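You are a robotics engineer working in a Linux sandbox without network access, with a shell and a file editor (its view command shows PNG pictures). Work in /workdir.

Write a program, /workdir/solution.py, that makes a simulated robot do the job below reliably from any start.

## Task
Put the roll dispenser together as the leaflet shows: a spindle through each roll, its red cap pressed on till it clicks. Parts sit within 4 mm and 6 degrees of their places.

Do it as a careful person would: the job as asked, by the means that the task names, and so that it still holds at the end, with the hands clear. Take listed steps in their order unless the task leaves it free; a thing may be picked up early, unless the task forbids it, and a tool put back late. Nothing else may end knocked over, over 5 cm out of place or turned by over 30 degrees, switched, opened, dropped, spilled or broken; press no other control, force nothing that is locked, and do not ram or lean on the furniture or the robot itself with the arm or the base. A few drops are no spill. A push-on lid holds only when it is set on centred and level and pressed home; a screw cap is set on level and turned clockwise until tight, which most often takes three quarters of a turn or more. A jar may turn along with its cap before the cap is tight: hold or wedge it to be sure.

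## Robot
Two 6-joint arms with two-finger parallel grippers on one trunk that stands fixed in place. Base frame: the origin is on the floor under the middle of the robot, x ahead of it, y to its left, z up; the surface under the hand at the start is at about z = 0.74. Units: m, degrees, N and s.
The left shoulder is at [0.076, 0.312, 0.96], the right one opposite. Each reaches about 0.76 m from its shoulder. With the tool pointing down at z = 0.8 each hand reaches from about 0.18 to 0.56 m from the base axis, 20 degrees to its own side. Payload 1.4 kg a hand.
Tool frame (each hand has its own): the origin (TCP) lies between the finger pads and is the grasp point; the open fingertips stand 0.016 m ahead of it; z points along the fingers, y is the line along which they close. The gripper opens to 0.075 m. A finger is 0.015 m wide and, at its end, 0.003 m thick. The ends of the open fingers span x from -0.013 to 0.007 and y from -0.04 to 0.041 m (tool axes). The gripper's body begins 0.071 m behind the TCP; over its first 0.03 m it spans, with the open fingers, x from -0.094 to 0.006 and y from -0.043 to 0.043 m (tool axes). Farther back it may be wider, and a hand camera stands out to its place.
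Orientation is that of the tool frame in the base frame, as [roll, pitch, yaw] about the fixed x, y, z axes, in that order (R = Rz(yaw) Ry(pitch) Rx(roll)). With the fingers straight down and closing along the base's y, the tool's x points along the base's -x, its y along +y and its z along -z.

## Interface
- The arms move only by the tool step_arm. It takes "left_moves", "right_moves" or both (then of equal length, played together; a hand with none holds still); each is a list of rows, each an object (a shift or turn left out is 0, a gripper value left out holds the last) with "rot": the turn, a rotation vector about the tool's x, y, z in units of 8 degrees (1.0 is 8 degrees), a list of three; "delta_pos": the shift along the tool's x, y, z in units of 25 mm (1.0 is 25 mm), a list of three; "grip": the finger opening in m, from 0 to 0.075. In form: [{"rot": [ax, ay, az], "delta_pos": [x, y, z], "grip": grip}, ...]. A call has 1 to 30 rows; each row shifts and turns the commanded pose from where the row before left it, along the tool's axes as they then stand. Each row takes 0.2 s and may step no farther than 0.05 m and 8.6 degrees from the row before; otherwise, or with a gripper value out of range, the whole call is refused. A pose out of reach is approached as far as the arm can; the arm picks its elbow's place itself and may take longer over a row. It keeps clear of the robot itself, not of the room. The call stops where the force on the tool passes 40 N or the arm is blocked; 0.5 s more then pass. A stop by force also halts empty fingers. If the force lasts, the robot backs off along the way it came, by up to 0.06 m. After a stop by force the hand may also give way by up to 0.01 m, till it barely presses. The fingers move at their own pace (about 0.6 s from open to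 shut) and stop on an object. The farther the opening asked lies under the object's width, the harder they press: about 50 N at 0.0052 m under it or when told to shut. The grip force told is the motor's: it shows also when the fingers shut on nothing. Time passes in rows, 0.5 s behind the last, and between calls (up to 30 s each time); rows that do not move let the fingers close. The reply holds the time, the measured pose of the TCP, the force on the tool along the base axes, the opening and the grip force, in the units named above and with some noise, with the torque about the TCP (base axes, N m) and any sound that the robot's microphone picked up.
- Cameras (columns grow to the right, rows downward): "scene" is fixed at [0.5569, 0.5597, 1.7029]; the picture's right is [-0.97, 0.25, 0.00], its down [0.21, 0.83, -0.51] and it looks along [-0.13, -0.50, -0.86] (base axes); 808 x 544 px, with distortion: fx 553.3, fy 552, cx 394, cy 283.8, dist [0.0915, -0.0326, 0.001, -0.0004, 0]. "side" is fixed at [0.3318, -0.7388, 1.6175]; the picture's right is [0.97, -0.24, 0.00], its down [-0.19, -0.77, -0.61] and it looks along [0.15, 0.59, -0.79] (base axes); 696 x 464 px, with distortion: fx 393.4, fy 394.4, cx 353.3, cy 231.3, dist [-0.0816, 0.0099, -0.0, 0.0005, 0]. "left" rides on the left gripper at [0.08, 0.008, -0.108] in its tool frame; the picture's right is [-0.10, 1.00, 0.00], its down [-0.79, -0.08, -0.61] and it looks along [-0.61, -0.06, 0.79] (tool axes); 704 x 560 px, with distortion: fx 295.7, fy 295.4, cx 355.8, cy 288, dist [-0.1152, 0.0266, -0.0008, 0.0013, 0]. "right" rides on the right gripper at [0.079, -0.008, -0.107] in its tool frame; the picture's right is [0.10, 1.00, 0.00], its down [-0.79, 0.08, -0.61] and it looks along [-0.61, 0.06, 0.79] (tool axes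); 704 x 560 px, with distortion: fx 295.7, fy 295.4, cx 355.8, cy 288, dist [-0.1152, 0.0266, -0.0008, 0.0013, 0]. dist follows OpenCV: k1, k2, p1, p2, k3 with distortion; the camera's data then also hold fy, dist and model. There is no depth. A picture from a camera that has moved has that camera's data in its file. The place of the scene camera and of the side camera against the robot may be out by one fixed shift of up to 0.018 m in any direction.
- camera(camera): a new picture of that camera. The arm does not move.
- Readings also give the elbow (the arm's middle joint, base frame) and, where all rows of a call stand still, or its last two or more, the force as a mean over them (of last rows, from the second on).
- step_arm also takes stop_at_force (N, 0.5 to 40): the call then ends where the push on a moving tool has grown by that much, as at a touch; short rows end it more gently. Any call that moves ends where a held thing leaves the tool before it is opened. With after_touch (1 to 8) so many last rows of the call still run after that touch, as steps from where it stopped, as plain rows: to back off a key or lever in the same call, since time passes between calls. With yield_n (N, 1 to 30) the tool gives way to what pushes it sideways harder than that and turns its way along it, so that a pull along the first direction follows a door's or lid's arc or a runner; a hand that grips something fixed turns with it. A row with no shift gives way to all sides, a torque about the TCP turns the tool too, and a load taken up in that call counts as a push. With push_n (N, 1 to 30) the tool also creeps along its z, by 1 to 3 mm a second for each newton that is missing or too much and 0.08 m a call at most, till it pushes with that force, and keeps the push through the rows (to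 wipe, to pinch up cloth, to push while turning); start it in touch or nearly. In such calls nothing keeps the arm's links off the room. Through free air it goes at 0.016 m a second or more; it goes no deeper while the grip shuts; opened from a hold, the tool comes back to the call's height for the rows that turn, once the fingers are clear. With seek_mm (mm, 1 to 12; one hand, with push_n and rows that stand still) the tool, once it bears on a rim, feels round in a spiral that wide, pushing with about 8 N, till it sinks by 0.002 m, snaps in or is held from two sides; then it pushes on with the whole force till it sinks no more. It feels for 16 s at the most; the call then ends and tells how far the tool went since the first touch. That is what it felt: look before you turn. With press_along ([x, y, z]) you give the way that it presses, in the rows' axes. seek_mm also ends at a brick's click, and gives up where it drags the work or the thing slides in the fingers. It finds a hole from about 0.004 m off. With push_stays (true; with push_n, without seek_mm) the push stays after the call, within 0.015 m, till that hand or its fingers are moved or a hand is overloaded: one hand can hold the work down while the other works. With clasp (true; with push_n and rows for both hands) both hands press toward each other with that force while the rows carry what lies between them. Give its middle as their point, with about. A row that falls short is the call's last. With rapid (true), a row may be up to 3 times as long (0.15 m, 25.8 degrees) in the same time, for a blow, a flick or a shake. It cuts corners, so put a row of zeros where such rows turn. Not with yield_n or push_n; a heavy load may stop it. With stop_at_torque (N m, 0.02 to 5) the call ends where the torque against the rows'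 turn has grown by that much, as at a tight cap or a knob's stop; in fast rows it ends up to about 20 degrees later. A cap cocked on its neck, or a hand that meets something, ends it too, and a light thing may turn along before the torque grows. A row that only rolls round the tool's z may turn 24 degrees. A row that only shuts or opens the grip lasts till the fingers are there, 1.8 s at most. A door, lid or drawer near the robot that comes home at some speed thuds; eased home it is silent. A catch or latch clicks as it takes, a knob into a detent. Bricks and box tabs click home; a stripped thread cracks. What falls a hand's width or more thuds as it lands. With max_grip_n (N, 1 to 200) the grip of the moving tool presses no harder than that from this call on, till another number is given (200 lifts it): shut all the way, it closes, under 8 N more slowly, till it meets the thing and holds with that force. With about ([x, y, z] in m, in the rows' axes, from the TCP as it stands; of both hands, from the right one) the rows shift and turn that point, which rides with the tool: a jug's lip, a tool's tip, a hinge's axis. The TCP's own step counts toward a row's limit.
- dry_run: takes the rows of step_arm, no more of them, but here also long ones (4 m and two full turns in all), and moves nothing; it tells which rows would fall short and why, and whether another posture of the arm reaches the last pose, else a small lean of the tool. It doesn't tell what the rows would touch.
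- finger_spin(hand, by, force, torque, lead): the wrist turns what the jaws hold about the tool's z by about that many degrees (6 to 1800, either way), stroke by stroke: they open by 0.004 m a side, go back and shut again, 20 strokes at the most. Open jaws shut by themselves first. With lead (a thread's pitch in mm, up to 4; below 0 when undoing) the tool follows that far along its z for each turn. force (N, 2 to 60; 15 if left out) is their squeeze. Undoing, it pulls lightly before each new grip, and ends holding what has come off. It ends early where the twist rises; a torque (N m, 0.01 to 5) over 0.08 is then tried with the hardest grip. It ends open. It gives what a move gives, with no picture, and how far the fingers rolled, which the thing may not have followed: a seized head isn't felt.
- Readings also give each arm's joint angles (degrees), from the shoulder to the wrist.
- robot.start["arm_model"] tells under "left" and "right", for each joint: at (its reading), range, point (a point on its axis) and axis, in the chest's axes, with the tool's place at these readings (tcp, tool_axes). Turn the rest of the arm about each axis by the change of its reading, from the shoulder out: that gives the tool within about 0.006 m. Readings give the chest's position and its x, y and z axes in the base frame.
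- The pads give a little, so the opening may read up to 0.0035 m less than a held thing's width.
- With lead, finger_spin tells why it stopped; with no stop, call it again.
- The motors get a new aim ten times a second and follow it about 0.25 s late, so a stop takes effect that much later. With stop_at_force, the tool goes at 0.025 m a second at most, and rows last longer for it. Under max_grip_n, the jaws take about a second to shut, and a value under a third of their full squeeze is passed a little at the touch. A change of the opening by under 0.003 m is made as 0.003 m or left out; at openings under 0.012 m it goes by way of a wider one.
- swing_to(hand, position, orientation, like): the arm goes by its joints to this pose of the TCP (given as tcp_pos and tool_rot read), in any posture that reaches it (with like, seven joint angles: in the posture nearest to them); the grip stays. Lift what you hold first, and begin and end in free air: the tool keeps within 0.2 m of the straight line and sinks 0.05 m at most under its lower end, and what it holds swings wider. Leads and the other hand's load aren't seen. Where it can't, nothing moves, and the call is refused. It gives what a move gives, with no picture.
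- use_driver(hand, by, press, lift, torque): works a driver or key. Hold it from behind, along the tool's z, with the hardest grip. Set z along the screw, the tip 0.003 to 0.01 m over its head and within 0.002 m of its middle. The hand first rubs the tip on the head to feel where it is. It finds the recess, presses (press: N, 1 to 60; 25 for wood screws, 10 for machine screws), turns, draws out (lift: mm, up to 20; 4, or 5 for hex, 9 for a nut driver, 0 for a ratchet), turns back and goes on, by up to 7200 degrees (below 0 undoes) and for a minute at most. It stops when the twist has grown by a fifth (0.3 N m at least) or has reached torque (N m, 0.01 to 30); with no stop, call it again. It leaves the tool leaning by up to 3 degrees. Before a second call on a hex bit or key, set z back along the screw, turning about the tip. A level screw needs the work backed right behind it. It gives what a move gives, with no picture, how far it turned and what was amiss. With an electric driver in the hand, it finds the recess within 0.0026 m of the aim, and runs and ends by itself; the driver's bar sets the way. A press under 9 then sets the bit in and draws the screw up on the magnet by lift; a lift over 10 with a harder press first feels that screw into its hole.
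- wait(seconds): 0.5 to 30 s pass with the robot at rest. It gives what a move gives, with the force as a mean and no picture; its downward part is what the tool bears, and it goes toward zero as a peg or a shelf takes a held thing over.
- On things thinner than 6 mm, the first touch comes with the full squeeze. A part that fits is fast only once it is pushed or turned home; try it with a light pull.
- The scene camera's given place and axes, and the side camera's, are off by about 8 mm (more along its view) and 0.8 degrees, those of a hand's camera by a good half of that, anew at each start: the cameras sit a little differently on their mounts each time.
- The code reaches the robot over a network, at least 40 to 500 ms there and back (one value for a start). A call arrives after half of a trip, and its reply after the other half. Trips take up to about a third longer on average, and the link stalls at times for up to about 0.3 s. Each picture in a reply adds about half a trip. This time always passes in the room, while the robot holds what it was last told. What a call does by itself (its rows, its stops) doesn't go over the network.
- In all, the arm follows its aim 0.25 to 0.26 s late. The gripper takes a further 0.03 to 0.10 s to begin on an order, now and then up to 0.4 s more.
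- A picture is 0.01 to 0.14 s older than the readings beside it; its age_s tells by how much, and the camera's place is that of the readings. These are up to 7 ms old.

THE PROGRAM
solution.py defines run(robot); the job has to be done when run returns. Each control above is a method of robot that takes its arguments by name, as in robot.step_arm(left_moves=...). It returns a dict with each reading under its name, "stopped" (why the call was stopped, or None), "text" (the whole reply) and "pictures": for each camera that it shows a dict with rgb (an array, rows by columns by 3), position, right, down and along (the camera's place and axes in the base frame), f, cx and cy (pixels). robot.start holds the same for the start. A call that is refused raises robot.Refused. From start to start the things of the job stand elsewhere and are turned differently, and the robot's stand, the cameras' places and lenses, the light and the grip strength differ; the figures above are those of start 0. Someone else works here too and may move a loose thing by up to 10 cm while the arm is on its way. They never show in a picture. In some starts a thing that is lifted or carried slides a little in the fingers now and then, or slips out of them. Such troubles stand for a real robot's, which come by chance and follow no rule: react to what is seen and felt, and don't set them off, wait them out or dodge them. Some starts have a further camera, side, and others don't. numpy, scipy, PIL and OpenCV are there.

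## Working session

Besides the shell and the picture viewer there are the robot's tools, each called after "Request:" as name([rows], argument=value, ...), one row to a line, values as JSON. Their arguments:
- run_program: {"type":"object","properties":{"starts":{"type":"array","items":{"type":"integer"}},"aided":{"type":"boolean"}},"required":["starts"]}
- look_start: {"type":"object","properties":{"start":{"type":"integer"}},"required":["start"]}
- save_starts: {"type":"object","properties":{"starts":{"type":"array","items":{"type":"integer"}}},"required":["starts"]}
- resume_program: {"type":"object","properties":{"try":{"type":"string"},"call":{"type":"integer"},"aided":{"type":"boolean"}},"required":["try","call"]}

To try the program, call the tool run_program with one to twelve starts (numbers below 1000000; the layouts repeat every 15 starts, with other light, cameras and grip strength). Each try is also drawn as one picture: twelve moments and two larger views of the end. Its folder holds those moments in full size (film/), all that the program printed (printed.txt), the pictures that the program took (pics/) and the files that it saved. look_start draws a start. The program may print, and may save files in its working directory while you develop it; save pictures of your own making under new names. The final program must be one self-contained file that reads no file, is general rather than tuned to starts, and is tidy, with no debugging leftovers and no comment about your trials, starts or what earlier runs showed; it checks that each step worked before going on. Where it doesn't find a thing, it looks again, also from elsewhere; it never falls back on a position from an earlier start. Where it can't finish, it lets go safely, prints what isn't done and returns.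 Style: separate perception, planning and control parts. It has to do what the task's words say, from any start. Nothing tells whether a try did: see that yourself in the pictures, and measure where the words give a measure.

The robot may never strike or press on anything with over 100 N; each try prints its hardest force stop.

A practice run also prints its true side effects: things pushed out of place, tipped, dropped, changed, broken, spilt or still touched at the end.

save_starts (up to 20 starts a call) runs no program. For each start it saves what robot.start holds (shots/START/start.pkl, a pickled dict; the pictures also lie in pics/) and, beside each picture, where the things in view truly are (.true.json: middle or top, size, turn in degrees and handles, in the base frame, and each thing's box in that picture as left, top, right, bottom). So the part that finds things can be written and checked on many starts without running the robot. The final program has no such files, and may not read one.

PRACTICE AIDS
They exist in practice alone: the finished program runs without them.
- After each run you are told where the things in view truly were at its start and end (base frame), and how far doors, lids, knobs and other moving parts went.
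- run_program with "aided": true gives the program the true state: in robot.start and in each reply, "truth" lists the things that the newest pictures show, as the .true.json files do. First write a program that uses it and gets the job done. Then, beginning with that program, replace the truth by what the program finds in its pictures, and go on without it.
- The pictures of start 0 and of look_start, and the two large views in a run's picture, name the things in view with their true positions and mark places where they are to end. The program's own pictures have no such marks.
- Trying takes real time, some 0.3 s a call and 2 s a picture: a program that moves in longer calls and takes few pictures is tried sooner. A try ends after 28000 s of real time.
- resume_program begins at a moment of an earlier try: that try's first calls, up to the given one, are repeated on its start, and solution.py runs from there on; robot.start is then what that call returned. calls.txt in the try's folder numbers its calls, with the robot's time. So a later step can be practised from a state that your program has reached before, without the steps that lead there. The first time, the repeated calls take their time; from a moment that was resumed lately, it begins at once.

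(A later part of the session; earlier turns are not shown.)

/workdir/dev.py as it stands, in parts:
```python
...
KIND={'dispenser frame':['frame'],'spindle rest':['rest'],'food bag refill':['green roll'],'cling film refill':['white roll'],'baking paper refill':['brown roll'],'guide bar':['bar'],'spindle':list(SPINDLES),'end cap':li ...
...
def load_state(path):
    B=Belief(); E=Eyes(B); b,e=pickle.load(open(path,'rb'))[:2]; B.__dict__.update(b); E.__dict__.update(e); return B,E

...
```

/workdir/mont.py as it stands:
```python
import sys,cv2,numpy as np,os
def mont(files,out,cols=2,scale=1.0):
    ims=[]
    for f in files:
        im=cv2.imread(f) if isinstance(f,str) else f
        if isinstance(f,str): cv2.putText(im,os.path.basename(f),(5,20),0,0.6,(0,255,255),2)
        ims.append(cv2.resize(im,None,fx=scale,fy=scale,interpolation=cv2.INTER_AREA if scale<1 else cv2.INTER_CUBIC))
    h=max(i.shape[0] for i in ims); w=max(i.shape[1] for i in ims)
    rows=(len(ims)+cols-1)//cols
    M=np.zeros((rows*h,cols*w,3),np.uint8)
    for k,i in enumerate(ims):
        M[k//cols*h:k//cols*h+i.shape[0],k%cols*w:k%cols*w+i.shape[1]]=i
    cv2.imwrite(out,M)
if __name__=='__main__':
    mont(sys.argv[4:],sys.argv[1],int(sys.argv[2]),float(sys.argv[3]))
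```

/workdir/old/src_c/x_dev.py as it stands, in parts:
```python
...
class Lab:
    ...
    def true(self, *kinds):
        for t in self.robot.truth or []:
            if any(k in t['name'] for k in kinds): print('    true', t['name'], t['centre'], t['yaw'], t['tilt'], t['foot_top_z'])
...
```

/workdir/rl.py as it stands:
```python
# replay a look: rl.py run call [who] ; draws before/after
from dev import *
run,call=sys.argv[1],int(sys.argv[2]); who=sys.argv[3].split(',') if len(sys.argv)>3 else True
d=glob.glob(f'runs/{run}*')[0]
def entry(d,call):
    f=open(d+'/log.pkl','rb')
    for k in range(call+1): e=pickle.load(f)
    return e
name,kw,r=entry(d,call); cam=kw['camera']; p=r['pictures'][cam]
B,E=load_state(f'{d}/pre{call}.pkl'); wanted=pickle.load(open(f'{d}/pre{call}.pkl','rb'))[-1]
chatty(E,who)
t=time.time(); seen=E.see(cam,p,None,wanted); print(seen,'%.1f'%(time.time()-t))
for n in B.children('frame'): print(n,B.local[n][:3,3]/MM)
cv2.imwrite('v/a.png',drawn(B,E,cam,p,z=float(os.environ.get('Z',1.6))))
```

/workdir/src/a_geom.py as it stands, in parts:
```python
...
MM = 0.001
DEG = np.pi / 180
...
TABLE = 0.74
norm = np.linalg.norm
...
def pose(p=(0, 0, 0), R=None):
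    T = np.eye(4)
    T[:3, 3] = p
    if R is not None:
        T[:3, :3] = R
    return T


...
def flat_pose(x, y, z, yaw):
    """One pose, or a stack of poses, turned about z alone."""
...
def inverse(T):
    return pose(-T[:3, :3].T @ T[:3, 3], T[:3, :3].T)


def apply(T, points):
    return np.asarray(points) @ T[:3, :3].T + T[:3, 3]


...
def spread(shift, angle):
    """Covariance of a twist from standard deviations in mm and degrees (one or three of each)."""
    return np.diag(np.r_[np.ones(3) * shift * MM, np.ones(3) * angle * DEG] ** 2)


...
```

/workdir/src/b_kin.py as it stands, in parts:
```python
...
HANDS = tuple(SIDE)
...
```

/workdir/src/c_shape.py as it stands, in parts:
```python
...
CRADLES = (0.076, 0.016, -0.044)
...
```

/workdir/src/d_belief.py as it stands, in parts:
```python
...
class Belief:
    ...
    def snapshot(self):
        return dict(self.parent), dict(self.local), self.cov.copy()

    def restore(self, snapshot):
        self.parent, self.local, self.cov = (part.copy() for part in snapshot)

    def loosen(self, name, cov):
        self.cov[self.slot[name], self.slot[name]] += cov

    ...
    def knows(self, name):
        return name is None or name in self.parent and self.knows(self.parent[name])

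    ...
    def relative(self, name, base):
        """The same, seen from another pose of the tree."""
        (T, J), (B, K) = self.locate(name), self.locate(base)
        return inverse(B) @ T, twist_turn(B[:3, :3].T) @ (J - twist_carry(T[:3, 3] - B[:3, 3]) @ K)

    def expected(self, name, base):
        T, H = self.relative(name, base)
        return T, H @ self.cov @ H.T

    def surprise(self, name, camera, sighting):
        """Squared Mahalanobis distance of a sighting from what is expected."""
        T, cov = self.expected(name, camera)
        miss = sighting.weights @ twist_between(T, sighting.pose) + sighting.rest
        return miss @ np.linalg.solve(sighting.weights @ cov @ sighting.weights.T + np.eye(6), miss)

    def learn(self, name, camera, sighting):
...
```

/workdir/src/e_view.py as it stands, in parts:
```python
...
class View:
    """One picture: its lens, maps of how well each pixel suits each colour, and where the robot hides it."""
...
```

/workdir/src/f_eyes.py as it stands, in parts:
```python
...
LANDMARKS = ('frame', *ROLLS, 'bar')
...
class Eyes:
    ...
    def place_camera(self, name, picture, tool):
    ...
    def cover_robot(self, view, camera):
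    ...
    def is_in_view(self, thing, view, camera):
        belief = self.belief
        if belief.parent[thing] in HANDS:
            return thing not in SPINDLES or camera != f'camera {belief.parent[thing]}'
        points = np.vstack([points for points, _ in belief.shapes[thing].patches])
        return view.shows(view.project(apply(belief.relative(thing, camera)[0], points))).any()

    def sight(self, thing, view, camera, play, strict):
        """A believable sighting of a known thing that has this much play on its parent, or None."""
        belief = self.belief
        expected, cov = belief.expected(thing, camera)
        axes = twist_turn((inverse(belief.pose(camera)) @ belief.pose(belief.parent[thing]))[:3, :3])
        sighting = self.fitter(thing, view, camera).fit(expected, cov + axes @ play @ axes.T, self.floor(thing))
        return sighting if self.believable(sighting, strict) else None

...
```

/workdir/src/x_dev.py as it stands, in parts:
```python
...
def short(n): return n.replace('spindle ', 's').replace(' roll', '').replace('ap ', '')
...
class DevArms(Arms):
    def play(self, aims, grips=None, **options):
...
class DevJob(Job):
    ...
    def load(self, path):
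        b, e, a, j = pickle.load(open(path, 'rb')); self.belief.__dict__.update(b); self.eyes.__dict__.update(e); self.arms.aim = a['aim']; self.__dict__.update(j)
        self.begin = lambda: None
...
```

View /workdir/v/a.png

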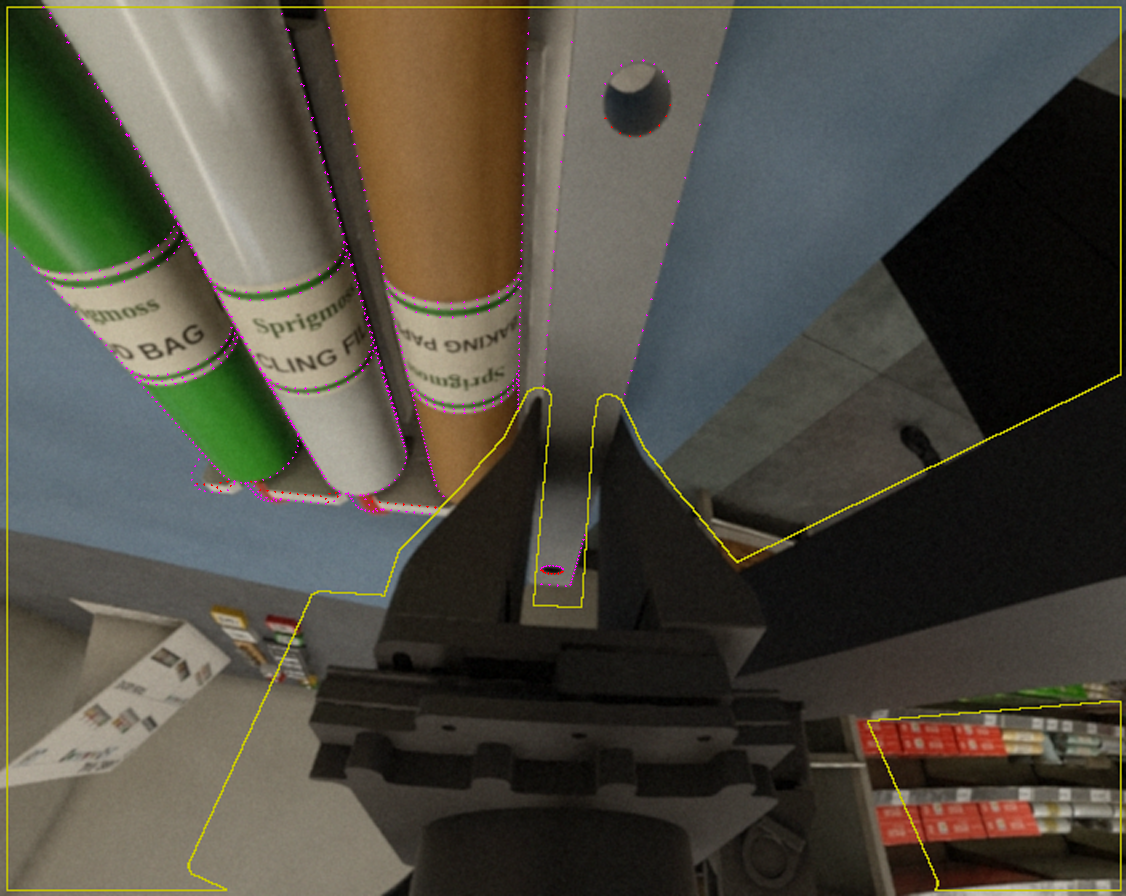

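```bash
cd /workdir; cat > t14.py <<'E'
# innovation statistics of hand looks
from dev import *
d=glob.glob(f'runs/{sys.argv[1]}*')[0]
f=open(d+'/log.pkl','rb'); k=-1
while 1:
    try: name,kw,r=pickle.load(f); k+=1
    except EOFError: break
    if name!='camera' or kw['camera'] not in HANDS: continue
    cam=kw['camera']; p=r['pictures'][cam]; B,E=load_state(f'{d}/pre{k}.pkl'); c='camera '+cam
    E.place_camera(cam,p,None); v=View(p,E.table_tone.get(cam)); E.cover_robot(v,c)
    snap=B.snapshot(); B.loosen(cam,spread(3.5,0.5)); out=[]
    for t in LANDMARKS:
        if B.knows(t) and B.parent[t] not in HANDS and E.is_in_view(t,v,c):
            s=E.sight(t,v,c,np.zeros((6,6)),False)
            if s: out.append((s.matched**2*s.share,t,s))
    B.restore(snap)
    if not out: print(k,cam,'-'); continue
    q,t,s=max(out,key=lambda e:e[0])
    B.loosen(t,B.play(t,False)); sur=B.surprise(t,c,s); before=B.relative(cam,t)[0]; sd=np.sqrt(np.trace(B.expected(cam,t)[1][:3,:3]))
    B.loosen(cam,spread(3.5,0.5)); B.learn(t,c,s); after=B.relative(cam,t)[0]
    print(k,cam[0],short(t) if 0 else t[:5],'m%.2f sh%.2f surp %.0f sd %.1f'%(s.matched,s.share,sur,sd/MM),(B.pose(t)[:3,:3]@(after-before)[:3,3]/MM).round(1),'at',(B.pose(cam)[:3,3]/MM).round().astype(int),flush=True)
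E
(python3 t14.py 010_start7 > f0.txt &  python3 t14.py 010_start13 > f1.txt; wait); cat f0.txt f1.txt
```

```text
6 r bar m0.81 sh0.76 surp 3 sd 6.3 [-1.   4.6 -2.1] at [ 356 -356  950]
8 r bar m0.99 sh0.64 surp 2 sd 3.0 [-0.2 -0.5  1.2] at [ 398 -121  932]
10 l green m1.00 sh1.00 surp 4 sd 5.0 [-1.8 -3.2  2.1] at [356 358 954]
13 l green m0.94 sh1.00 surp 2 sd 3.8 [-1.3 -1.8 -0.3] at [398 117 930]
18 l green m0.98 sh0.97 surp 2 sd 2.7 [ 1.6 -1.1  0.8] at [425 286 837]
25 l brown m0.94 sh0.72 surp 5 sd 2.7 [-1.3  2.1  0.5] at [309 390 823]
30 l green m0.94 sh0.96 surp 1 sd 6.0 [-2.3  1.8 -0.5] at [309 391 831]
32 l brown m0.98 sh0.89 surp 4 sd 2.7 [ 0.6 -2.1 -0.7] at [519 128 845]
44 l frame m0.95 sh0.81 surp 1 sd 6.7 [ 1.3  1.4 -0.4] at [372 200 840]
46 l green m0.96 sh0.97 surp 3 sd 2.2 [ 0.9 -1.7  0.5] at [311 388 835]
52 l frame m0.91 sh0.46 surp 1 sd 2.4 [ 1.2  0.4 -1. ] at [492 120 833]
60 l green m0.89 sh0.98 surp 2 sd 3.7 [ 1.   1.9 -0.6] at [491 124 844]
62 l white m1.00 sh1.00 surp 4 sd 2.4 [ 0.3 -2.2 -0.5] at [679 334 828]
68 l green m0.92 sh0.70 surp 1 sd 2.4 [0.2 0.7 0.5] at [445  97 841]
71 l green m0.93 sh0.72 surp 2 sd 1.9 [ 0.1  0.3 -0.2] at [435 103 837]
77 l green m0.89 sh0.69 surp 3 sd 2.3 [-0.   0.7  0.9] at [434 102 849]
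79 l brown m0.99 sh0.97 surp 5 sd 2.1 [1.8 0.1 1. ] at [560 286 837]
87 l white m0.97 sh0.70 surp 0 sd 2.4 [ 0.1 -0.3  0.2] at [379  82 841]
95 l brown m0.98 sh1.00 surp 1 sd 3.7 [-0.4  2.3  0.5] at [378  87 850]
97 r bar m0.96 sh0.88 surp 14 sd 3.4 [ 4.9 -1.9  0.2] at [ 519 -403  829]
103 l white m0.97 sh1.00 surp 3 sd 2.5 [-0.2  1.1 -1.4] at [449 133 900]
108 l white m0.96 sh1.00 surp 0 sd 1.9 [ 0.1  0.3 -0.4] at [450 133 900]
113 l white m0.99 sh1.00 surp 1 sd 2.0 [ 0.6  0.1 -0.2] at [450 133 900]
119 r brown m0.99 sh0.33 surp 3 sd 2.6 [ 0.5 -1.5 -1.7] at [473 -39 841]
121 r bar m0.94 sh0.60 surp 3 sd 2.4 [ 1.  -0.3 -0.9] at [ 453 -401  830]
127 l white m0.99 sh1.00 surp 2 sd 2.1 [-0.  -0.7 -0.4] at [447 132 901]
129 l white m0.99 sh1.00 surp 0 sd 1.9 [ 0.1  0.2 -0.1] at [447 132 901]
131 l white m0.99 sh1.00 surp 0 sd 1.9 [-0.   0.2 -0.2] at [447 132 901]
137 l white m0.99 sh1.00 surp 0 sd 2.0 [ 0.   0.2 -0.4] at [447 132 901]
145 r white m1.00 sh0.46 surp 1 sd 2.4 [ 0.8  0.6 -1.1] at [422 -56 840]
147 r bar m0.99 sh0.67 surp 1 sd 2.4 [ 0.   0.2 -0.4] at [ 567 -388  829]
154 l brown m0.94 sh0.83 surp 15 sd 2.4 [ 1.9 -3.7 -2.2] at [402 127 882]
157 l brown m0.96 sh0.81 surp 26 sd 1.9 [ 2.  -2.9 -2.4] at [402 129 882]
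163 l brown m0.97 sh0.81 surp 12 sd 1.9 [ 1.1 -1.4 -1.9] at [401 130 882]
169 r bar m0.99 sh0.43 surp 2 sd 3.1 [0.1 0.2 1.3] at [519 -10 843]
172 l brown m0.98 sh0.88 surp 3 sd 2.6 [1.1 0.6 1.3] at [490 125 853]
180 l green m0.96 sh0.93 surp 3 sd 3.6 [-1.5 -2.8  0. ] at [497 120 841]
182 l brown m0.96 sh0.94 surp 1 sd 2.1 [-0.1 -0.8  0.2] at [378  90 847]
190 l brown m0.97 sh0.94 surp 1 sd 3.6 [-0.4 -0.  -0.5] at [381  84 844]
192 left -
198 r brown m0.86 sh0.47 surp 1 sd 2.5 [ 1.  -1.   0.3] at [428 -72 838]
205 l white m0.94 sh0.29 surp 1 sd 2.3 [ 0.8  0.9 -0.2] at [333 233 782]
221 l brown m0.92 sh0.47 surp 2 sd 2.2 [-0.5 -0.1 -1. ] at [330 243 836]
223 left -
231 r brown m0.82 sh0.48 surp 1 sd 2.5 [ 1.  -0.1  0.9] at [482 -50 842]
237 l brown m0.90 sh0.23 surp 3 sd 2.3 [-0.7  0.8 -0.5] at [389 251 781]
251 l green m0.85 sh0.48 surp 2 sd 2.2 [-0.8  0.8 -0.1] at [390 254 840]
253 l brown m0.91 sh0.34 surp 3 sd 4.4 [-1.2  0.9  1. ] at [603 450 828]
261 l green m0.87 sh0.78 surp 2 sd 2.8 [-1.   1.7 -0. ] at [549 423 814]
266 l green m0.91 sh0.77 surp 2 sd 2.7 [-0.2 -0.3 -0.4] at [539 424 816]
268 l green m0.97 sh0.54 surp 2 sd 2.6 [-1.8  1.  -0.5] at [504 448 806]
275 r green m0.79 sh0.50 surp 37 sd 2.5 [ 1.3 -6.9  5.2] at [531 -39 846]
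285 l frame m0.76 sh0.27 surp 65 sd 2.0 [3.8 9.2 0.7] at [448 281 778]
301 l green m0.91 sh0.55 surp 1 sd 2.1 [-0.9  0.4 -0.9] at [439 291 825]
304 l green m0.96 sh0.93 surp 3 sd 2.2 [-0.4  0.5  1.9] at [488 131 847]
313 l green m0.95 sh1.00 surp 2 sd 3.6 [-1.6 -1.2  1.3] at [488 132 849]
315 r bar m0.99 sh0.99 surp 5 sd 2.3 [-2.3  0.3 -0.8] at [ 398 -444  822]
323 r white m0.98 sh0.82 surp 3 sd 2.7 [ 0.9 -1.4  0.5] at [338  68 831]
326 r white m0.99 sh0.56 surp 2 sd 3.5 [-0.9 -0.1  0.3] at [336  70 801]
330 r white m0.98 sh0.77 surp 4 sd 3.5 [ 0.  -0.7 -1.5] at [336  70 797]
337 r white m0.97 sh0.62 surp 3 sd 3.5 [-1.3  0.9 -0.6] at [335  70 798]
344 r white m0.98 sh0.81 surp 3 sd 3.5 [ 0.8 -0.6  0.5] at [336  73 800]
351 r white m0.97 sh0.80 surp 7 sd 3.5 [-2.1  1.3 -0.8] at [336  72 797]
358 r white m0.97 sh0.62 surp 1 sd 3.6 [ 0.6  0.2 -0.7] at [335  70 798]
368 r frame m0.78 sh0.08 surp 18 sd 2.4 [ 4.8 -3.7  0.2] at [ 346 -246  814]
373 r bar m0.92 sh0.96 surp 0 sd 5.3 [-0.8 -0.5  0.2] at [ 339 -261  819]
378 l brown m0.96 sh1.00 surp 15 sd 3.0 [-3.7  2.9  0.2] at [371  90 852]
386 l brown m0.97 sh0.96 surp 1 sd 3.6 [-0.4 -0.7  0.5] at [378  86 848]
388 r bar m0.99 sh0.97 surp 2 sd 2.0 [ 0.6 -1.2  0.2] at [ 339 -263  823]
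395 r white m0.99 sh0.82 surp 11 sd 5.1 [ 3.1 -2.   1.4] at [338  70 830]
400 r white m0.97 sh0.77 surp 3 sd 4.5 [ 0.8 -0.6  0.4] at [337  68 802]
405 r white m0.97 sh0.76 surp 2 sd 4.5 [ 0.4 -0.8 -0.5] at [337  67 798]
414 r white m0.91 sh0.90 surp 4 sd 5.0 [ 1.1 -0.1 -1.3] at [343  49 834]
417 l green m0.95 sh0.87 surp 11 sd 4.6 [2.5 3.5 1. ] at [420 260 878]
6 r frame m0.75 sh0.96 surp 6 sd 8.2 [8.2 2.7 1.9] at [ 362 -354  952]
8 r frame m0.88 sh0.97 surp 1 sd 2.8 [-0.2  0.1 -0.3] at [ 398 -119  932]
10 l green m0.90 sh0.97 surp 3 sd 4.5 [-1.4  3.6  1.3] at [356 362 950]
13 l green m0.98 sh0.91 surp 3 sd 3.9 [0.  1.9 1.2] at [401 122 932]
18 l white m0.96 sh0.84 surp 4 sd 3.1 [ 1.7 -1.7  0.1] at [540 156 843]
30 l green m0.86 sh0.90 surp 2 sd 2.6 [-1.5  0.8 -0.4] at [351 207 839]
32 l green m0.94 sh1.00 surp 3 sd 2.3 [1.  0.3 0.8] at [384 286 835]
38 l frame m0.89 sh0.50 surp 7 sd 2.5 [ 3.  -1.5 -0.2] at [471 107 836]
47 l green m0.85 sh1.00 surp 1 sd 3.7 [ 1.1 -1.5 -0. ] at [471 109 843]
49 l white m0.99 sh1.00 surp 9 sd 2.4 [ 0.1 -3.5 -1.3] at [634 262 832]
54 l green m0.90 sh0.68 surp 2 sd 2.4 [1.2 0.5 0.6] at [413 116 839]
57 l green m0.95 sh0.69 surp 1 sd 1.9 [ 0.  -0.3 -0.5] at [408 118 833]
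66 l green m0.91 sh0.67 surp 1 sd 2.3 [ 0.5 -0.9 -0.1] at [410 118 846]
68 l brown m0.99 sh1.00 surp 1 sd 2.2 [-0.8  0.1  0.4] at [566 292 837]
73 l green m0.76 sh0.93 surp 5 sd 2.6 [-1.8  0.9  1.9] at [350  98 838]
82 l brown m0.97 sh1.00 surp 1 sd 3.6 [ 0.9 -0.7 -0.5] at [354  93 843]
84 right -
91 l white m0.98 sh0.58 surp 12 sd 2.6 [-0.1  2.  -4.1] at [376 113 903]
95 l white m0.98 sh0.58 surp 5 sd 2.0 [ 0.6 -0.9 -1.9] at [376 112 903]
98 l green m0.96 sh0.62 surp 7 sd 2.2 [ 0.7 -2.2 -1. ] at [376 110 904]
104 r brown m0.97 sh0.47 surp 5 sd 3.0 [ 1.6 -0.9  0.4] at [491 -33 842]
107 l green m0.94 sh1.00 surp 5 sd 2.3 [1.3 0.5 1.5] at [477 113 853]
114 l green m0.92 sh1.00 surp 1 sd 3.6 [-0.6 -2.1 -0.4] at [471 112 845]
116 r bar m0.96 sh0.22 surp 2 sd 2.7 [ 1.9 -0.6  0.5] at [ 502 -389  830]
124 l white m0.92 sh0.85 surp 7 sd 2.4 [ 0.3 -1.4 -2.3] at [426 146 873]
127 l bar m0.81 sh1.00 surp 4 sd 3.8 [-0.1  0.4  0.3] at [424 148 874]
131 l white m0.95 sh0.80 surp 4 sd 3.1 [-0.  -1.5 -0.5] at [425 146 873]
139 r brown m0.99 sh0.46 surp 3 sd 2.6 [-1.  -0.1 -0.9] at [430 -42 841]
142 l white m0.94 sh1.00 surp 4 sd 2.9 [-1.1 -0.5  1.6] at [406 105 853]
152 l white m0.97 sh1.00 surp 1 sd 3.6 [0.2 0.9 0.7] at [412 104 849]
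154 r bar m0.97 sh0.31 surp 2 sd 2.6 [-1.   1.2 -0.4] at [ 444 -426  826]
161 l bar m0.81 sh1.00 surp 3 sd 3.8 [-0.3  0.3  0.4] at [374 111 905]
164 l bar m0.80 sh0.99 surp 2 sd 3.6 [-0.1  0.2  0.6] at [374 112 905]
169 l bar m0.81 sh0.99 surp 3 sd 3.7 [-0.1  0.3  0.7] at [373 112 905]
173 l bar m0.79 sh0.99 surp 2 sd 3.8 [0.  0.2 0.5] at [373 112 905]
179 r green m0.86 sh0.60 surp 3 sd 2.7 [-0.7  1.1 -0.5] at [373 -67 834]
181 l frame m0.80 sh0.04 surp 7 sd 2.2 [ 1.8  0.3 -2.1] at [449 376 818]
188 r brown m0.86 sh0.54 surp 8 sd 2.2 [ 2.1 -2.1  1.1] at [380 -65 840]
195 l white m0.75 sh0.31 surp 2 sd 2.4 [ 0.2 -0.5  0.5] at [334 249 783]
211 l brown m0.90 sh0.49 surp 1 sd 2.2 [-0.9  0.6 -0. ] at [336 249 843]
214 l green m0.94 sh1.00 surp 1 sd 2.3 [0.2 0.1 0.6] at [473 110 854]
220 l green m0.94 sh1.00 surp 1 sd 3.6 [-0.7 -0.9 -0.3] at [469 115 846]
222 left -
227 r brown m0.91 sh0.53 surp 2 sd 2.9 [ 0.2 -0.4 -0.1] at [491 -48 841]
233 l green m1.00 sh0.18 surp 3 sd 2.2 [-0.2 -0.7  1.4] at [453 267 786]
250 l green m0.99 sh0.32 surp 3 sd 2.2 [-0.5 -0.3 -0.7] at [456 254 847]
252 left -
258 r brown m0.86 sh0.54 surp 5 sd 2.5 [ 0.3 -2.8 -0. ] at [430 -58 840]
264 l green m1.00 sh0.17 surp 6 sd 2.3 [-1.   1.1  2.3] at [391 261 785]
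272 l green m1.00 sh0.18 surp 3 sd 2.1 [-1.5 -0.9  1.4] at [390 259 781]
280 l green m1.00 sh0.18 surp 3 sd 2.0 [-1.4 -0.5  1.4] at [391 259 781]
288 l green m1.00 sh0.17 surp 4 sd 2.0 [-0.8 -0.8  1.7] at [392 260 783]
296 l green m1.00 sh0.18 surp 1 sd 2.0 [-0.7 -0.4  0.9] at [393 259 781]
302 l green m1.00 sh0.18 surp 2 sd 2.0 [-0.7 -0.9  1. ] at [391 258 782]
315 l frame m0.91 sh0.09 surp 25 sd 2.1 [3.3 2.8 4.5] at [553 362 815]
320 l frame m0.93 sh0.07 surp 19 sd 2.1 [2.7 2.1 4.1] at [552 365 823]
329 l brown m0.92 sh0.11 surp 5 sd 3.5 [ 2.4  0.2 -0.2] at [550 322 812]
335 r brown m0.88 sh0.53 surp 2 sd 2.6 [-0.2 -1.1  1.3] at [432 -58 842]
342 l frame m0.86 sh0.30 surp 4 sd 2.0 [ 0.5 -1.1  0.4] at [393 260 781]
356 l brown m0.89 sh0.45 surp 0 sd 2.3 [ 0.3 -0.1 -0.3] at [394 271 836]
358 r bar m0.99 sh1.00 surp 16 sd 2.5 [-1.5  0.5 -2.4] at [ 608 -466  817]
367 r white m0.93 sh0.80 surp 4 sd 2.8 [ 1.5 -0.4  0. ] at [315  59 830]
372 r white m0.98 sh0.55 surp 1 sd 3.6 [-0.7  0.2  0.1] at [311  59 802]
379 r white m0.96 sh0.58 surp 4 sd 3.5 [-0.3 -1.1 -1.5] at [311  58 797]
385 r white m0.97 sh0.55 surp 5 sd 3.5 [-1.8  0.1 -1. ] at [310  57 798]
391 r white m0.98 sh0.56 surp 16 sd 4.6 [ 3.6 -1.7  0.3] at [314  60 800]
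398 r white m0.96 sh0.75 surp 1 sd 4.5 [-0.1  0.6  0.2] at [313  60 799]
405 r brown m0.97 sh0.60 surp 10 sd 2.8 [ 2.8 -1.1  0.1] at [311  57 800]
417 right -
422 r bar m1.00 sh1.00 surp 2 sd 5.8 [-0.5 -2.   0.6] at [ 312 -333  815]
428 r bar m0.95 sh1.00 surp 2 sd 2.1 [-0.6  1.5  0.2] at [ 309 -365  825]
435 r brown m0.95 sh0.87 surp 4 sd 3.5 [ 1.6 -0.3  1.6] at [308  82 831]
439 r white m0.98 sh0.81 surp 1 sd 4.6 [ 0.2 -0.6  0.9] at [308  83 807]
448 r white m0.89 sh0.84 surp 2 sd 5.1 [-0.1  0.3 -1. ] at [310  65 836]
451 l bar m0.96 sh0.97 surp 4 sd 2.7 [-0.5  2.4 -0.6] at [395 262 868]
```

```bash
cd /workdir; sed -n '17,47p;154,178p;277,347p' runs/010_start7/trace.txt | cut -c1-185 | grep -v 'settle>\|push_on>exert R'
```

```text
==== place_frame() after call 16 t32
==== place_frame() after call 16 t32
  17 t47 approach>go>travel L n9 at[425 287 836] F[-2  1  1] w58.1 lead[ 0  1 -1  0  0  0] push0   
18 LOOK left by approach 0.9s frame:6,-7,0/0 green:8,-4,0/-1 white:11,-7,0/-1 brown:9,-6,0/-1 c2:10,-4,0/0
  19 t50 take>close_in>line L n5 at[431 287 770] F[1 0 2] w58.1 lead[0 0 0 0 0 0] push0   
  22 t54 take>close_in>grip L n1 at[428 287 770] F[2 0 0] w43.7 lead[0 0 0 0 0 0] push0   
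  23 t56 shift>lift>line L n5 at[427 287 828] F[ 0  0 -3] w43.7 lead[ 0  0 -1  1  0  0] push0 on frame [-185.8 -143.7   79.3] [-351.9  -74.5   78.6]  
  24 t61 lay_down>go>travel L n20 at[310 389 822] F[ 1  0 -2] w43.7 lead[0 0 0 0 0 0] push0   
25 LOOK left by lay_down 0.7s frame:6,-7,0/0 green:9,-3,1/-1 brown:9,-7,0/-1 c2:10,-4,0/0 c3:10,-3,0/0
  26 t63 shift>lay_down>line L n3 at[311 391 782] F[0 1 0] w43.7 lead[ 0  0  0 -1  0  0] push0   
  27 t64 shift>lay_down>line L n2 at[311 391 769] F[ 0 -1  9] w43.7 lead[ 0  0  0 -1  0  0] push0   
  28 t66 lay_down>let_go>grip L n1 at[311 391 768] F[0 0 2] w57.5 lead[0 0 0 0 0 0] push0   
  29 t67 let_go>back_off>line L n5 at[310 391 832] F[-1  0 -2] w57.5 lead[0 0 0 0 0 0] push0   
30 LOOK left by lay_down 0.7s frame:5,-7,0/0 green:9,-3,0/-1 brown:8,-6,0/-1 c2:9,-4,0/0 c3:9,-3,0/-1
==== place_frame() after call 30 t67
  31 t72 approach>go>travel L n12 at[518 130 846] F[ 2 -1  0] w29.7 lead[ 0  0 -1  0  0  0] push0   
32 LOOK left by approach 0.9s frame:5,-7,0/0 white:11,-7,0/-1 brown:8,-7,0/-1 s2:2,-7,-1/-1 s3:2,-7,-1/-1 c1:10,-6,0/0
  33 t76 take>close_in>line L n5 at[528 127 782] F[-6  2  0] w29.7 lead[0 0 0 0 0 0] push0   
  37 t80 take>close_in>grip L n1 at[529 130 778] F[ 4 -2  1] w7.8 lead[ 0  0 -1  1  0  0] push0   
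  38 t82 place_frame>slide_frame>exert L n2 at[530 129 781] F[ 3 -3 -9] w7.8 lead[ 0  1 -1  1  0  0] push8   
  39 t86 place_frame>slide_frame>line L n16 at[383 200 782] F[ 1 -1 -7] w7.8 lead[ 0  0  0 -1  1  0] push8   
  40 t87 place_frame>slide_frame>exert L n2 at[382 202 779] F[ 0 -2 -5] w7.8 lead[0 0 0 0 0 0] push0   
  41 t88 place_frame>slide_frame>line L n1 at[381 201 778] F[-2  1  0] w7.8 lead[0 0 0 0 0 0] push0   
  42 t89 slide_frame>let_go>grip L n1 at[381 201 778] F[-1  0  0] w30.0 lead[0 0 0 0 0 0] push0   
  43 t91 let_go>back_off>line L n5 at[371 199 841] F[ 0  0 -1] w30.0 lead[0 0 0 0 0 0] push0   
44 LOOK left by confirm 0.9s frame:5,-5,0/-1 green:9,-3,0/-1 brown:8,-6,0/-1 s3:3,-8,-1/-1 c2:10,-4,0/-1 c3:10,-3,0/-1
==== fit_spindle() after call 145 t264
  146 t268 approach>go>travel R n9 at[ 568 -387  830] F[-6  2  0] w44.8 lead[0 0 0 0 0 0] push0   
147 LOOK right by approach 0.4s rest:1,-7,0/-1 bar:-2,-7,0/0 s3:1,-8,-1/-1
  148 t270 take>close_in>line R n5 at[ 574 -381  768] F[-2  0  0] w44.8 lead[ 0  0 -1  0  0  0] push0   
  150 t272 take>close_in>grip R n1 at[ 574 -381  766] F[ 4 -3  3] w26.7 lead[ 0  0 -1  1  0  0] push0   
  151 t274 fetch>lift>line R n5 at[ 573 -382  821] F[ 0  0 -2] w26.7 lead[ 0  0 -1  1  0  0] push0   
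  152 t276 watch_lane>go>travel L n3 at[401 132 886] F[ 3 -1 -1] w74.5 lead[0 0 0 0 0 0] push0   
  153 t277 line_up>go>travel R n4 at[ 605 -246  829] F[-6  0 -1] w26.7 lead[ 0  0 -1  1  1  0] push0 on frame [127.   78.8  73.7] [370.8  76.9  82.6]  
154 LOOK left by line_up 1.0s frame:5,-5,0/-1 rest:1,-7,0/-1 green:6,-7,0/-1 white:5,-6,0/-1 brown:6,-8,0/0 bar:-2,-7,0/0 s1:5,-5,0/-1 s2:6,-5,0/179 s3:4,-9,-1/-136
  156 t281 push_in>slide>line R n4 at[ 602 -244  789] F[-5  0 -1] w26.7 lead[0 0 0 0 1 0] push0 on frame [123.7  73.2  37.5] [367.6  74.6  43. ]  
157 LOOK left by pass_wall 1.0s frame:5,-5,0/-1 rest:1,-7,0/-1 green:6,-7,0/-1 white:6,-6,0/-1 brown:6,-6,0/0 bar:-2,-7,0/0 s1:5,-5,0/-1 s2:6,-5,0/179 s3:3,-8,-2/-133
  161 t288 pass_wall>slide>line R n8 at[ 594 -211  790] F[5 0 0] w26.7 lead[ 0 -1  0  0  1  0] push0 on frame [90.2 76.9 37.7] [334.1  77.   44. ]  
  162 t291 push_in>slide>line R n14 at[540 -38 789] F[-4 -2 -1] w26.7 lead[0 0 0 0 1 0] push0 on frame [-90.5  74.8  39.6] [153.4  75.9  42.9]  
163 LOOK left by pass_wall 0.9s frame:5,-5,0/-1 rest:1,-7,0/-1 green:8,-6,-1/-1 white:6,-6,0/-1 brown:6,-6,0/0 bar:-1,-7,0/0 s1:5,-5,0/-1 s2:6,-5,0/179
  165 t295 pass_wall>slide>line R n6 at[532 -13 783] F[0 0 0] w26.7 lead[0 0 0 0 1 0] push0 on frame [-117.7   75.4   40.2] [126.3  75.7  37.1]  
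  166 t297 push_in>slide>line R n3 at[529  -1 782] F[-4 -3  0] w26.7 lead[ 0  0  1 -1  0 -1] push0 on frame [-130.3   75.    39.7] [113.7  75.7  36.3]  
  167 t298 fit_spindle>let_go>grip R n1 at[529   2 782] F[1 0 0] w41.8 lead[0 0 0 0 0 0] push0   
  168 t300 let_go>back_off>line R n5 at[519 -10 842] F[ 0  1 -1] w41.8 lead[0 0 0 0 0 0] push0   
169 LOOK right by confirm 1.0s frame:5,-5,0/-1 rest:1,-7,0/-1 white:5,-5,0/-1 brown:5,-5,0/0 bar:-2,-7,0/0 s1:5,-5,0/-1 s2:6,-5,0/179 s3:5,-6,0/179
==== fit_cap() after call 251 t418
  252 t426 approach>go>travel L n24 at[604 450 828] F[2 1 0] w44.8 lead[ 0 -2  4 -2  1 -1] push0   
253 LOOK left by approach 0.8s frame:4,-5,0/-1 white:4,-4,0/-1 brown:5,-5,0/-1 s3:5,-4,0/179 c1:10,-5,0/-1 c2:5,-3,-1/-1 c3:7,-4,-1/-1
  254 t429 take>close_in>line L n5 at[618 445 764] F[-6 -2  0] w44.8 lead[0 0 0 0 0 0] push0   
  258 t433 take>close_in>grip L n1 at[618 443 761] F[-3 -1  2] w26.7 lead[ 0  1 -1  2  0  1] push0   
  259 t434 shift>lift>line L n5 at[601 446 815] F[ 5  1 -1] w26.7 lead[ 0  0 -1  1 -1  0] push0   
  260 t437 lay_down>go>travel L n6 at[549 422 814] F[-5 -1  1] w26.7 lead[0 0 0 0 0 0] push0   
261 LOOK left by lay_down 1.2s frame:4,-5,0/-1 green:6,-6,-1/-1 s3:5,-4,0/179 c1:10,-5,-1/-1
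  262 t440 shift>lay_down>line L n3 at[547 423 775] F[-1  0  1] w26.7 lead[0 0 0 0 0 1] push0   
  263 t441 shift>lay_down>line L n3 at[547 422 761] F[-2 -1  6] w26.7 lead[ 0  0  1 -1  0  1] push0   
  264 t442 lay_down>let_go>grip L n1 at[547 422 758] F[-4 -1  0] w43.7 lead[0 0 0 0 0 0] push0   
  265 t444 let_go>back_off>line L n5 at[539 425 817] F[1 1 0] w43.7 lead[ 0  0 -1  1  0  0] push0   
266 LOOK left by lay_down 0.9s frame:4,-6,0/-1 green:5,-7,0/-1 white:4,-5,0/-1 c1:10,-5,0/-1
  267 t447 approach>go>travel L n6 at[505 447 807] F[-1 -1  1] w43.7 lead[ 0  0 -1  1 -1  0] push0   
268 LOOK left by approach 0.6s frame:4,-6,1/-1 green:5,-7,0/-1 bar:-2,-7,0/0 c1:10,-5,0/-1
  269 t450 take>close_in>line L n5 at[547 427 759] F[-2 -1  1] w43.7 lead[0 0 0 0 0 1] push0   
  272 t453 take>close_in>grip L n1 at[545 427 758] F[2 2 0] w27.0 lead[ 0 -1  1  0  0  1] push0   
  273 t455 fetch>lift>line L n5 at[542 424 815] F[ 1 -1 -2] w27.0 lead[0 0 0 1 0 1] push0   
  274 t456 approach>go>travel R n2 at[531 -33 841] F[-6 -1  0] w44.8 lead[0 0 1 0 0 0] push0   
275 LOOK right by approach 1.1s frame:4,-6,1/-1 rest:0,-7,0/-1 green:5,-6,0/-1 white:4,-5,0/-1 brown:4,-5,0/-1 ['MISSED', 'spindle 3']
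276 LOOK scene by find 0.8s frame:4,-6,1/-1 rest:0,-8,0/-1 brown:4,-4,0/-1 bar:-2,-7,0/0 s1:4,-5,1/-1 s2:5,-7,0/179 ['MISSED', 'spindle 3']
277 LOOK side by find 0.7s frame:4,-6,1/-1 rest:0,-8,0/-1 green:5,-6,0/-1 white:4,-5,0/-1 brown:4,-4,0/-1 s1:5,-5,1/-1 s2:5,-7,0/179 s3:5,-6,0/179 c2:5,-5,-1/-1 c3:6,-5,-1/-1
  278 t462 hold_knob>close_in>line R n5 at[530  -4 784] F[1 0 1] w44.8 lead[ 0  0  1 -1  0  0] push0   
  282 t466 hold_knob>close_in>grip R n1 at[530  -6 780] F[0 0 0] w26.7 lead[0 0 0 1 0 1] push0   
  283 t468 press_cap>go>travel L n6 at[446 275 808] F[-1 -1 -1] w27.0 lead[ 0 -1  0  1 -1  0] push0 on frame [-153.7   78.1   62.9] [57.3  0.9 -0.5]  
  284 t470 fit_cap>press_cap>line L n4 at[444 274 777] F[-1 -1  0] w27.0 lead[ 0  0  0  1 -1  0] push0 on frame [-153.5   75.1   31.6] [57.3  0.2 -0.6]  
285 LOOK left by press_cap 1.3s brown:4,-5,0/-1 c1:7,-6,-1/0 c2:5,-4,-1/-1 c3:6,-5,-1/-1
  286 t472 fit_cap>press_cap>line L n1 at[447 270 779] F[-2 -1  1] w27.0 lead[ 0 -1  0  0 -1  0] push0 on frame [-148.5   77.1   34.3] [57.3 -0.5  0. ]  
  289 t476 press_cap>push_on>line L n5 at[451 256 779] F[-1  2 -1] w27.0 lead[ 0 -1  0  0 -1  1] push0 on frame [-133.9   76.4   34.7] [57.3  0.1 -1. ]  
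  290 t477 press_cap>push_on>exert L n2 at[452 249 781] F[-4  3 -1] w27.0 lead[ 0 -1  0  1  0  1] push4 on frame [-126.7   75.5   36.8] [57.3 -0.3  0.8]  
  291 t479 press_cap>push_on>exert L n2 at[452 248 782] F[-1  8 -2] w27.0 lead[0 0 0 0 0 1] push8 on frame [-125.7   75.5   38.2] [57.3 -0.4  1. ]  
  292 t480 press_cap>push_on>exert L n2 at[453 247 782] F[-2 11 -1] w27.0 lead[1 0 0 1 0 1] push12 on frame [-124.4   75.3   38.3] [57.3 -0.7  1.2]  
  293 t481 press_cap>push_on>exert L n2 at[453 245 783] F[-7 16 -1] w27.0 lead[1 0 0 0 1 1] push16 on frame [-122.9   75.    38.9] [57.3 -0.9  1.4]  
  294 t482 press_cap>push_on>exert L n2 at[453 243 784] F[-8 21 -1] w27.0 lead[1 0 0 1 1 1] push21 on frame [-120.8   75.    40. ] [57.3 -1.   1.7]  snap
  295 t485 press_cap>push_on>exert L n9 at[453 250 782] F[ 0 -1  0] w27.0 lead[ 0 -1  0  0  0  1] push0 on frame [-127.5   76.3   37.5] [57.3 -0.2  0.7]  
  296 t486 press_cap>let_go>grip L n1 at[452 251 781] F[1 0 0] w42.1 lead[ 0 -1  0  0  0  1] push0   
  297 t487 let_go>back_off>line L n4 at[440 292 826] F[ 1  0 -2] w42.1 lead[ 0 -1  0  1 -1  0] push0   
  298 t488 method>fit_cap>exert L n1 at[440 291 826] F[0 0 0] w42.1 lead[ 0 -1  0  1 -1  0] push0   
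  298 t488 method>fit_cap>exert R n1 at[531  -8 781] F[-2  0  0] w26.7 lead[0 0 0 1 0 0] push0   
  299 t490 fit_cap>let_go>grip R n1 at[529  -8 779] F[3 2 0] w41.6 lead[0 0 0 0 0 0] push0   
  300 t491 let_go>back_off>line R n4 at[532 -35 833] F[ 3  1 -1] w41.6 lead[0 0 0 1 0 0] push0   
301 LOOK left by confirm 1.2s frame:5,-6,1/-1 green:5,-6,0/-1 brown:4,-5,0/-1 c1:7,-4,-1/-1 c2:5,-4,-1/0 c3:6,-5,-1/-1
==== centre_roll(0,) after call 301 t491
  302 t496 go>park>travel R n12 at[ 270 -419  967] F[1 0 0] w41.6 lead[ 0  0 -1  1  0  1] push0   
  303 t498 approach>go>travel L n6 at[488 133 845] F[-4  2  0] w52.9 lead[ 0  0 -1  1  0  0] push0   
304 LOOK left by approach 1.1s frame:5,-6,1/-1 rest:1,-7,0/-1 green:5,-7,0/-1 white:5,-6,0/-1 brown:4,-5,0/-1 s3:5,-4,0/179
  305 t501 take>close_in>line L n5 at[492 127 790] F[0 0 0] w52.9 lead[0 0 0 0 0 1] push0   
  309 t506 take>close_in>grip L n1 at[491 125 785] F[-1  2  1] w43.7 lead[ 0  0  1 -1  0  0] push0   
  310 t507 method>centre_roll>line L n1 at[492 123 786] F[ 1 -1  0] w43.7 lead[ 0  0  1 -1  0  0] push0 on frame [-90.   76.8  36. ] [90.  77.2 36.6]  
  311 t508 leave_roll>let_go>grip L n1 at[491 123 786] F[ 0  1 -1] w52.7 lead[ 0  0  1 -1  0  0] push0   
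  312 t510 let_go>back_off>line L n5 at[489 134 848] F[0 0 0] w52.7 lead[0 0 0 0 0 0] push0   
313 LOOK left by confirm 1.1s frame:5,-6,1/-1 rest:1,-7,0/-1 green:5,-7,0/-1 white:5,-6,0/-1 brown:4,-6,0/-1 s3:5,-5,1/179
```

```bash
cd /workdir; cat > tr.py <<'E'
# true poses relative to the frame at each look (only changes are printed)
from dev import *
d=glob.glob(f'runs/{sys.argv[1]}*')[0]
f=open(d+'/log.pkl','rb'); k=-1; last={}; F=None
while 1:
    try: name,kw,r=pickle.load(f); k+=1
    except EOFError: break
    if name!='camera' or not r.get('truth'): continue
    TR=[t for t in r['truth'] if 'centre' in t]; out=[]
    for t in TR:
        if t['name']=='dispenser frame':
            G=flat_pose(*t['centre'][:2],TABLE,t['yaw']*DEG)
            if F is None or norm(G-F)>0.0008: out.append('frame %.1f %.1f %.1f'%(*(G[:2,3]/MM),t['yaw']))
            F=G
    if F is None: continue
    for t in TR:
        if t['name'] not in KIND or t['name'] in('dispenser frame','spindle rest'): continue
        p=apply(inverse(F),t['centre'])/MM
        if abs(p[0])>135 or abs(p[1])>104 or p[2]>42: continue
        key=(t['name'],int(np.argmin(np.abs(np.array(CRADLES)/MM-p[1]))))
        if key not in last or norm(last[key]-p)>1.3: out.append('%s%d %s'%(key[0][:5],key[1],p.round(1))); last[key]=p
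    if out: print(k,kw['camera'][:2],' | '.join(out))
E
python3 tr.py 010_start13; echo; python3 tr.py 010_start7; python3 -c "
import json;print(json.load(open('/workdir/shots/7/pics/000_scene.true.json'))['things'][:3])" | cut -c1-700
```

```text
3 sc frame 570.0 47.0 -91.0
30 le frame 400.0 100.0 -83.0
47 le food 0 [-2.6 76.9 36. ]
66 le cling1 [-2.3 14.4 36. ]
82 le bakin2 [ -2.4 -44.   36. ]
98 le food 0 [-4.8 76.1 36. ] | spind0 [41.6 76.5 39. ]
104 ri spind0 [ 4.3 76.  36. ]
114 le food 0 [-1.7 76.8 36. ]
131 le cling1 [-3.1 15.5 36. ] | spind1 [44.1 14.7 38. ]
139 ri spind1 [ 4.1 16.6 36. ]
152 le cling1 [-0.  16.1 36. ]
173 le spind2 [ 46.9 -45.   39. ]
179 ri spind2 [  5.6 -45.   36. ]
195 le spind2 [  6.7 -44.1  36. ]
211 le spind2 [  5.6 -45.   36. ] | end c2 [-125.2  -43.1   36. ]
250 le food 0 [-0.8 75.7 36. ] | end c0 [-126.6   77.    36. ]
356 le end c1 [-126.9   16.6   36. ]
448 ri guide2 [ -0.8 -88.6  25. ]

3 sc frame 534.0 27.0 -89.0
44 le frame 415.0 104.0 -72.0
60 le food 0 [-0.6 75.9 36. ]
77 le cling1 [ 0.8 15.5 36. ]
95 le bakin2 [  0.6 -43.3  36. ]
113 le spind1 [42.6 14.6 36. ]
119 ri spind1 [ 5.9 14.9 36. ]
137 le bakin2 [ -5.  -44.6  37. ] | spind2 [ 41.1 -44.9  39. ]
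145 ri spind2 [  6.7 -44.2  36. ]
163 le food 0 [-4.  74.9 38. ]
169 ri food 0 [-5.  75.2 36. ] | spind0 [ 4.5 75.3 36. ]
180 le food 0 [-1.5 76.2 36. ]
190 le bakin2 [ -0.6 -44.   36. ]
205 le spind2 [  5.7 -43.9  37. ]
221 le spind2 [  4.4 -44.6  36. ] | end c2 [-126.8  -44.    36. ]
251 le spind1 [ 4.  15.5 36. ] | end c1 [-126.6   14.9   36. ]
301 le frame 414.0 104.0 -72.0 | cling1 [ 0.2 16.8 36. ] | spind0 [ 6.7 75.6 36. ] | end c0 [-124.5   76.2   36. ]
313 le food 0 [ 0.  77.8 36. ]
330 ri frame 415.0 104.0 -72.0
414 ri guide2 [  0.7 -88.5  25. ]
[{'name': 'dispenser frame', 'centre': [0.534, 0.027, 0.769], 'size': [0.226, 0.208, 0.058], 'yaw': -89.0, 'tilt': 0, 'foot_top_z': [0.74, 0.798], 'box': [383, 216, 508, 324]}, {'name': 'baking paper refill', 'centre': [0.553, 0.294, 0.762], 'size': [0.2, 0.044, 0.044], 'yaw': -73.0, 'tilt': 0, 'foot_top_z': [0.74, 0.784], 'box': [392, 166, 450, 224]}, {'name': 'cling film refill', 'centre': [0.713, 0.355, 0.762], 'size': [0.2, 0.044, 0.044], 'yaw': 105.0, 'tilt': 0, 'foot_top_z': [0.74, 0.784], 'box': [449, 141, 506, 199]}]
```

```bash
cd /workdir; Z=3 python3 rl.py 010_start13 272 "spindle 2,cap 1,frame"; python3 - <<'E'
import cv2
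a=cv2.imread('/workdir/v/a.png'); cv2.imwrite('/workdir/v/b.png',a[200:1200,500:1700])
E
```

```text
    frame left sd1.9 209 m0.86 c0.84 e145 sh0.20 surp 1.7 [395.68 102.14 740.46]
    spindle 2 left sd1.6 29 m0.38 c0.48 e-2 sh0.11 surp 1.8 [411.36  98.83 776.72]
    cap 1 left sd1.5 30 m1.00 c1.00 e30 sh0.48 surp 0.6 [391.36 257.67 774.85]
    spindle 2 left sd5.6 25 m0.40 c0.44 e0 sh0.10 surp 6.0 [409.88  98.65 776.65]
{'cap 3', 'cap 2', 'white roll', 'cap 1', 'green roll', 'frame', 'brown roll'} 1.1
green roll [-0.76 76.82 35.46]
white roll [ 1.01 16.35 35.64]
brown roll [ -1.21 -44.49  35.63]
spindle 1 [  6.6  -43.71  35.21]
spindle 2 [ 4.4  16.22 36.35]
spindle 3 [ 4.5  76.66 36.32]
cap 2 [-126.98   76.25   35.27]
cap 3 [-125.25  -44.02   35.21]
```

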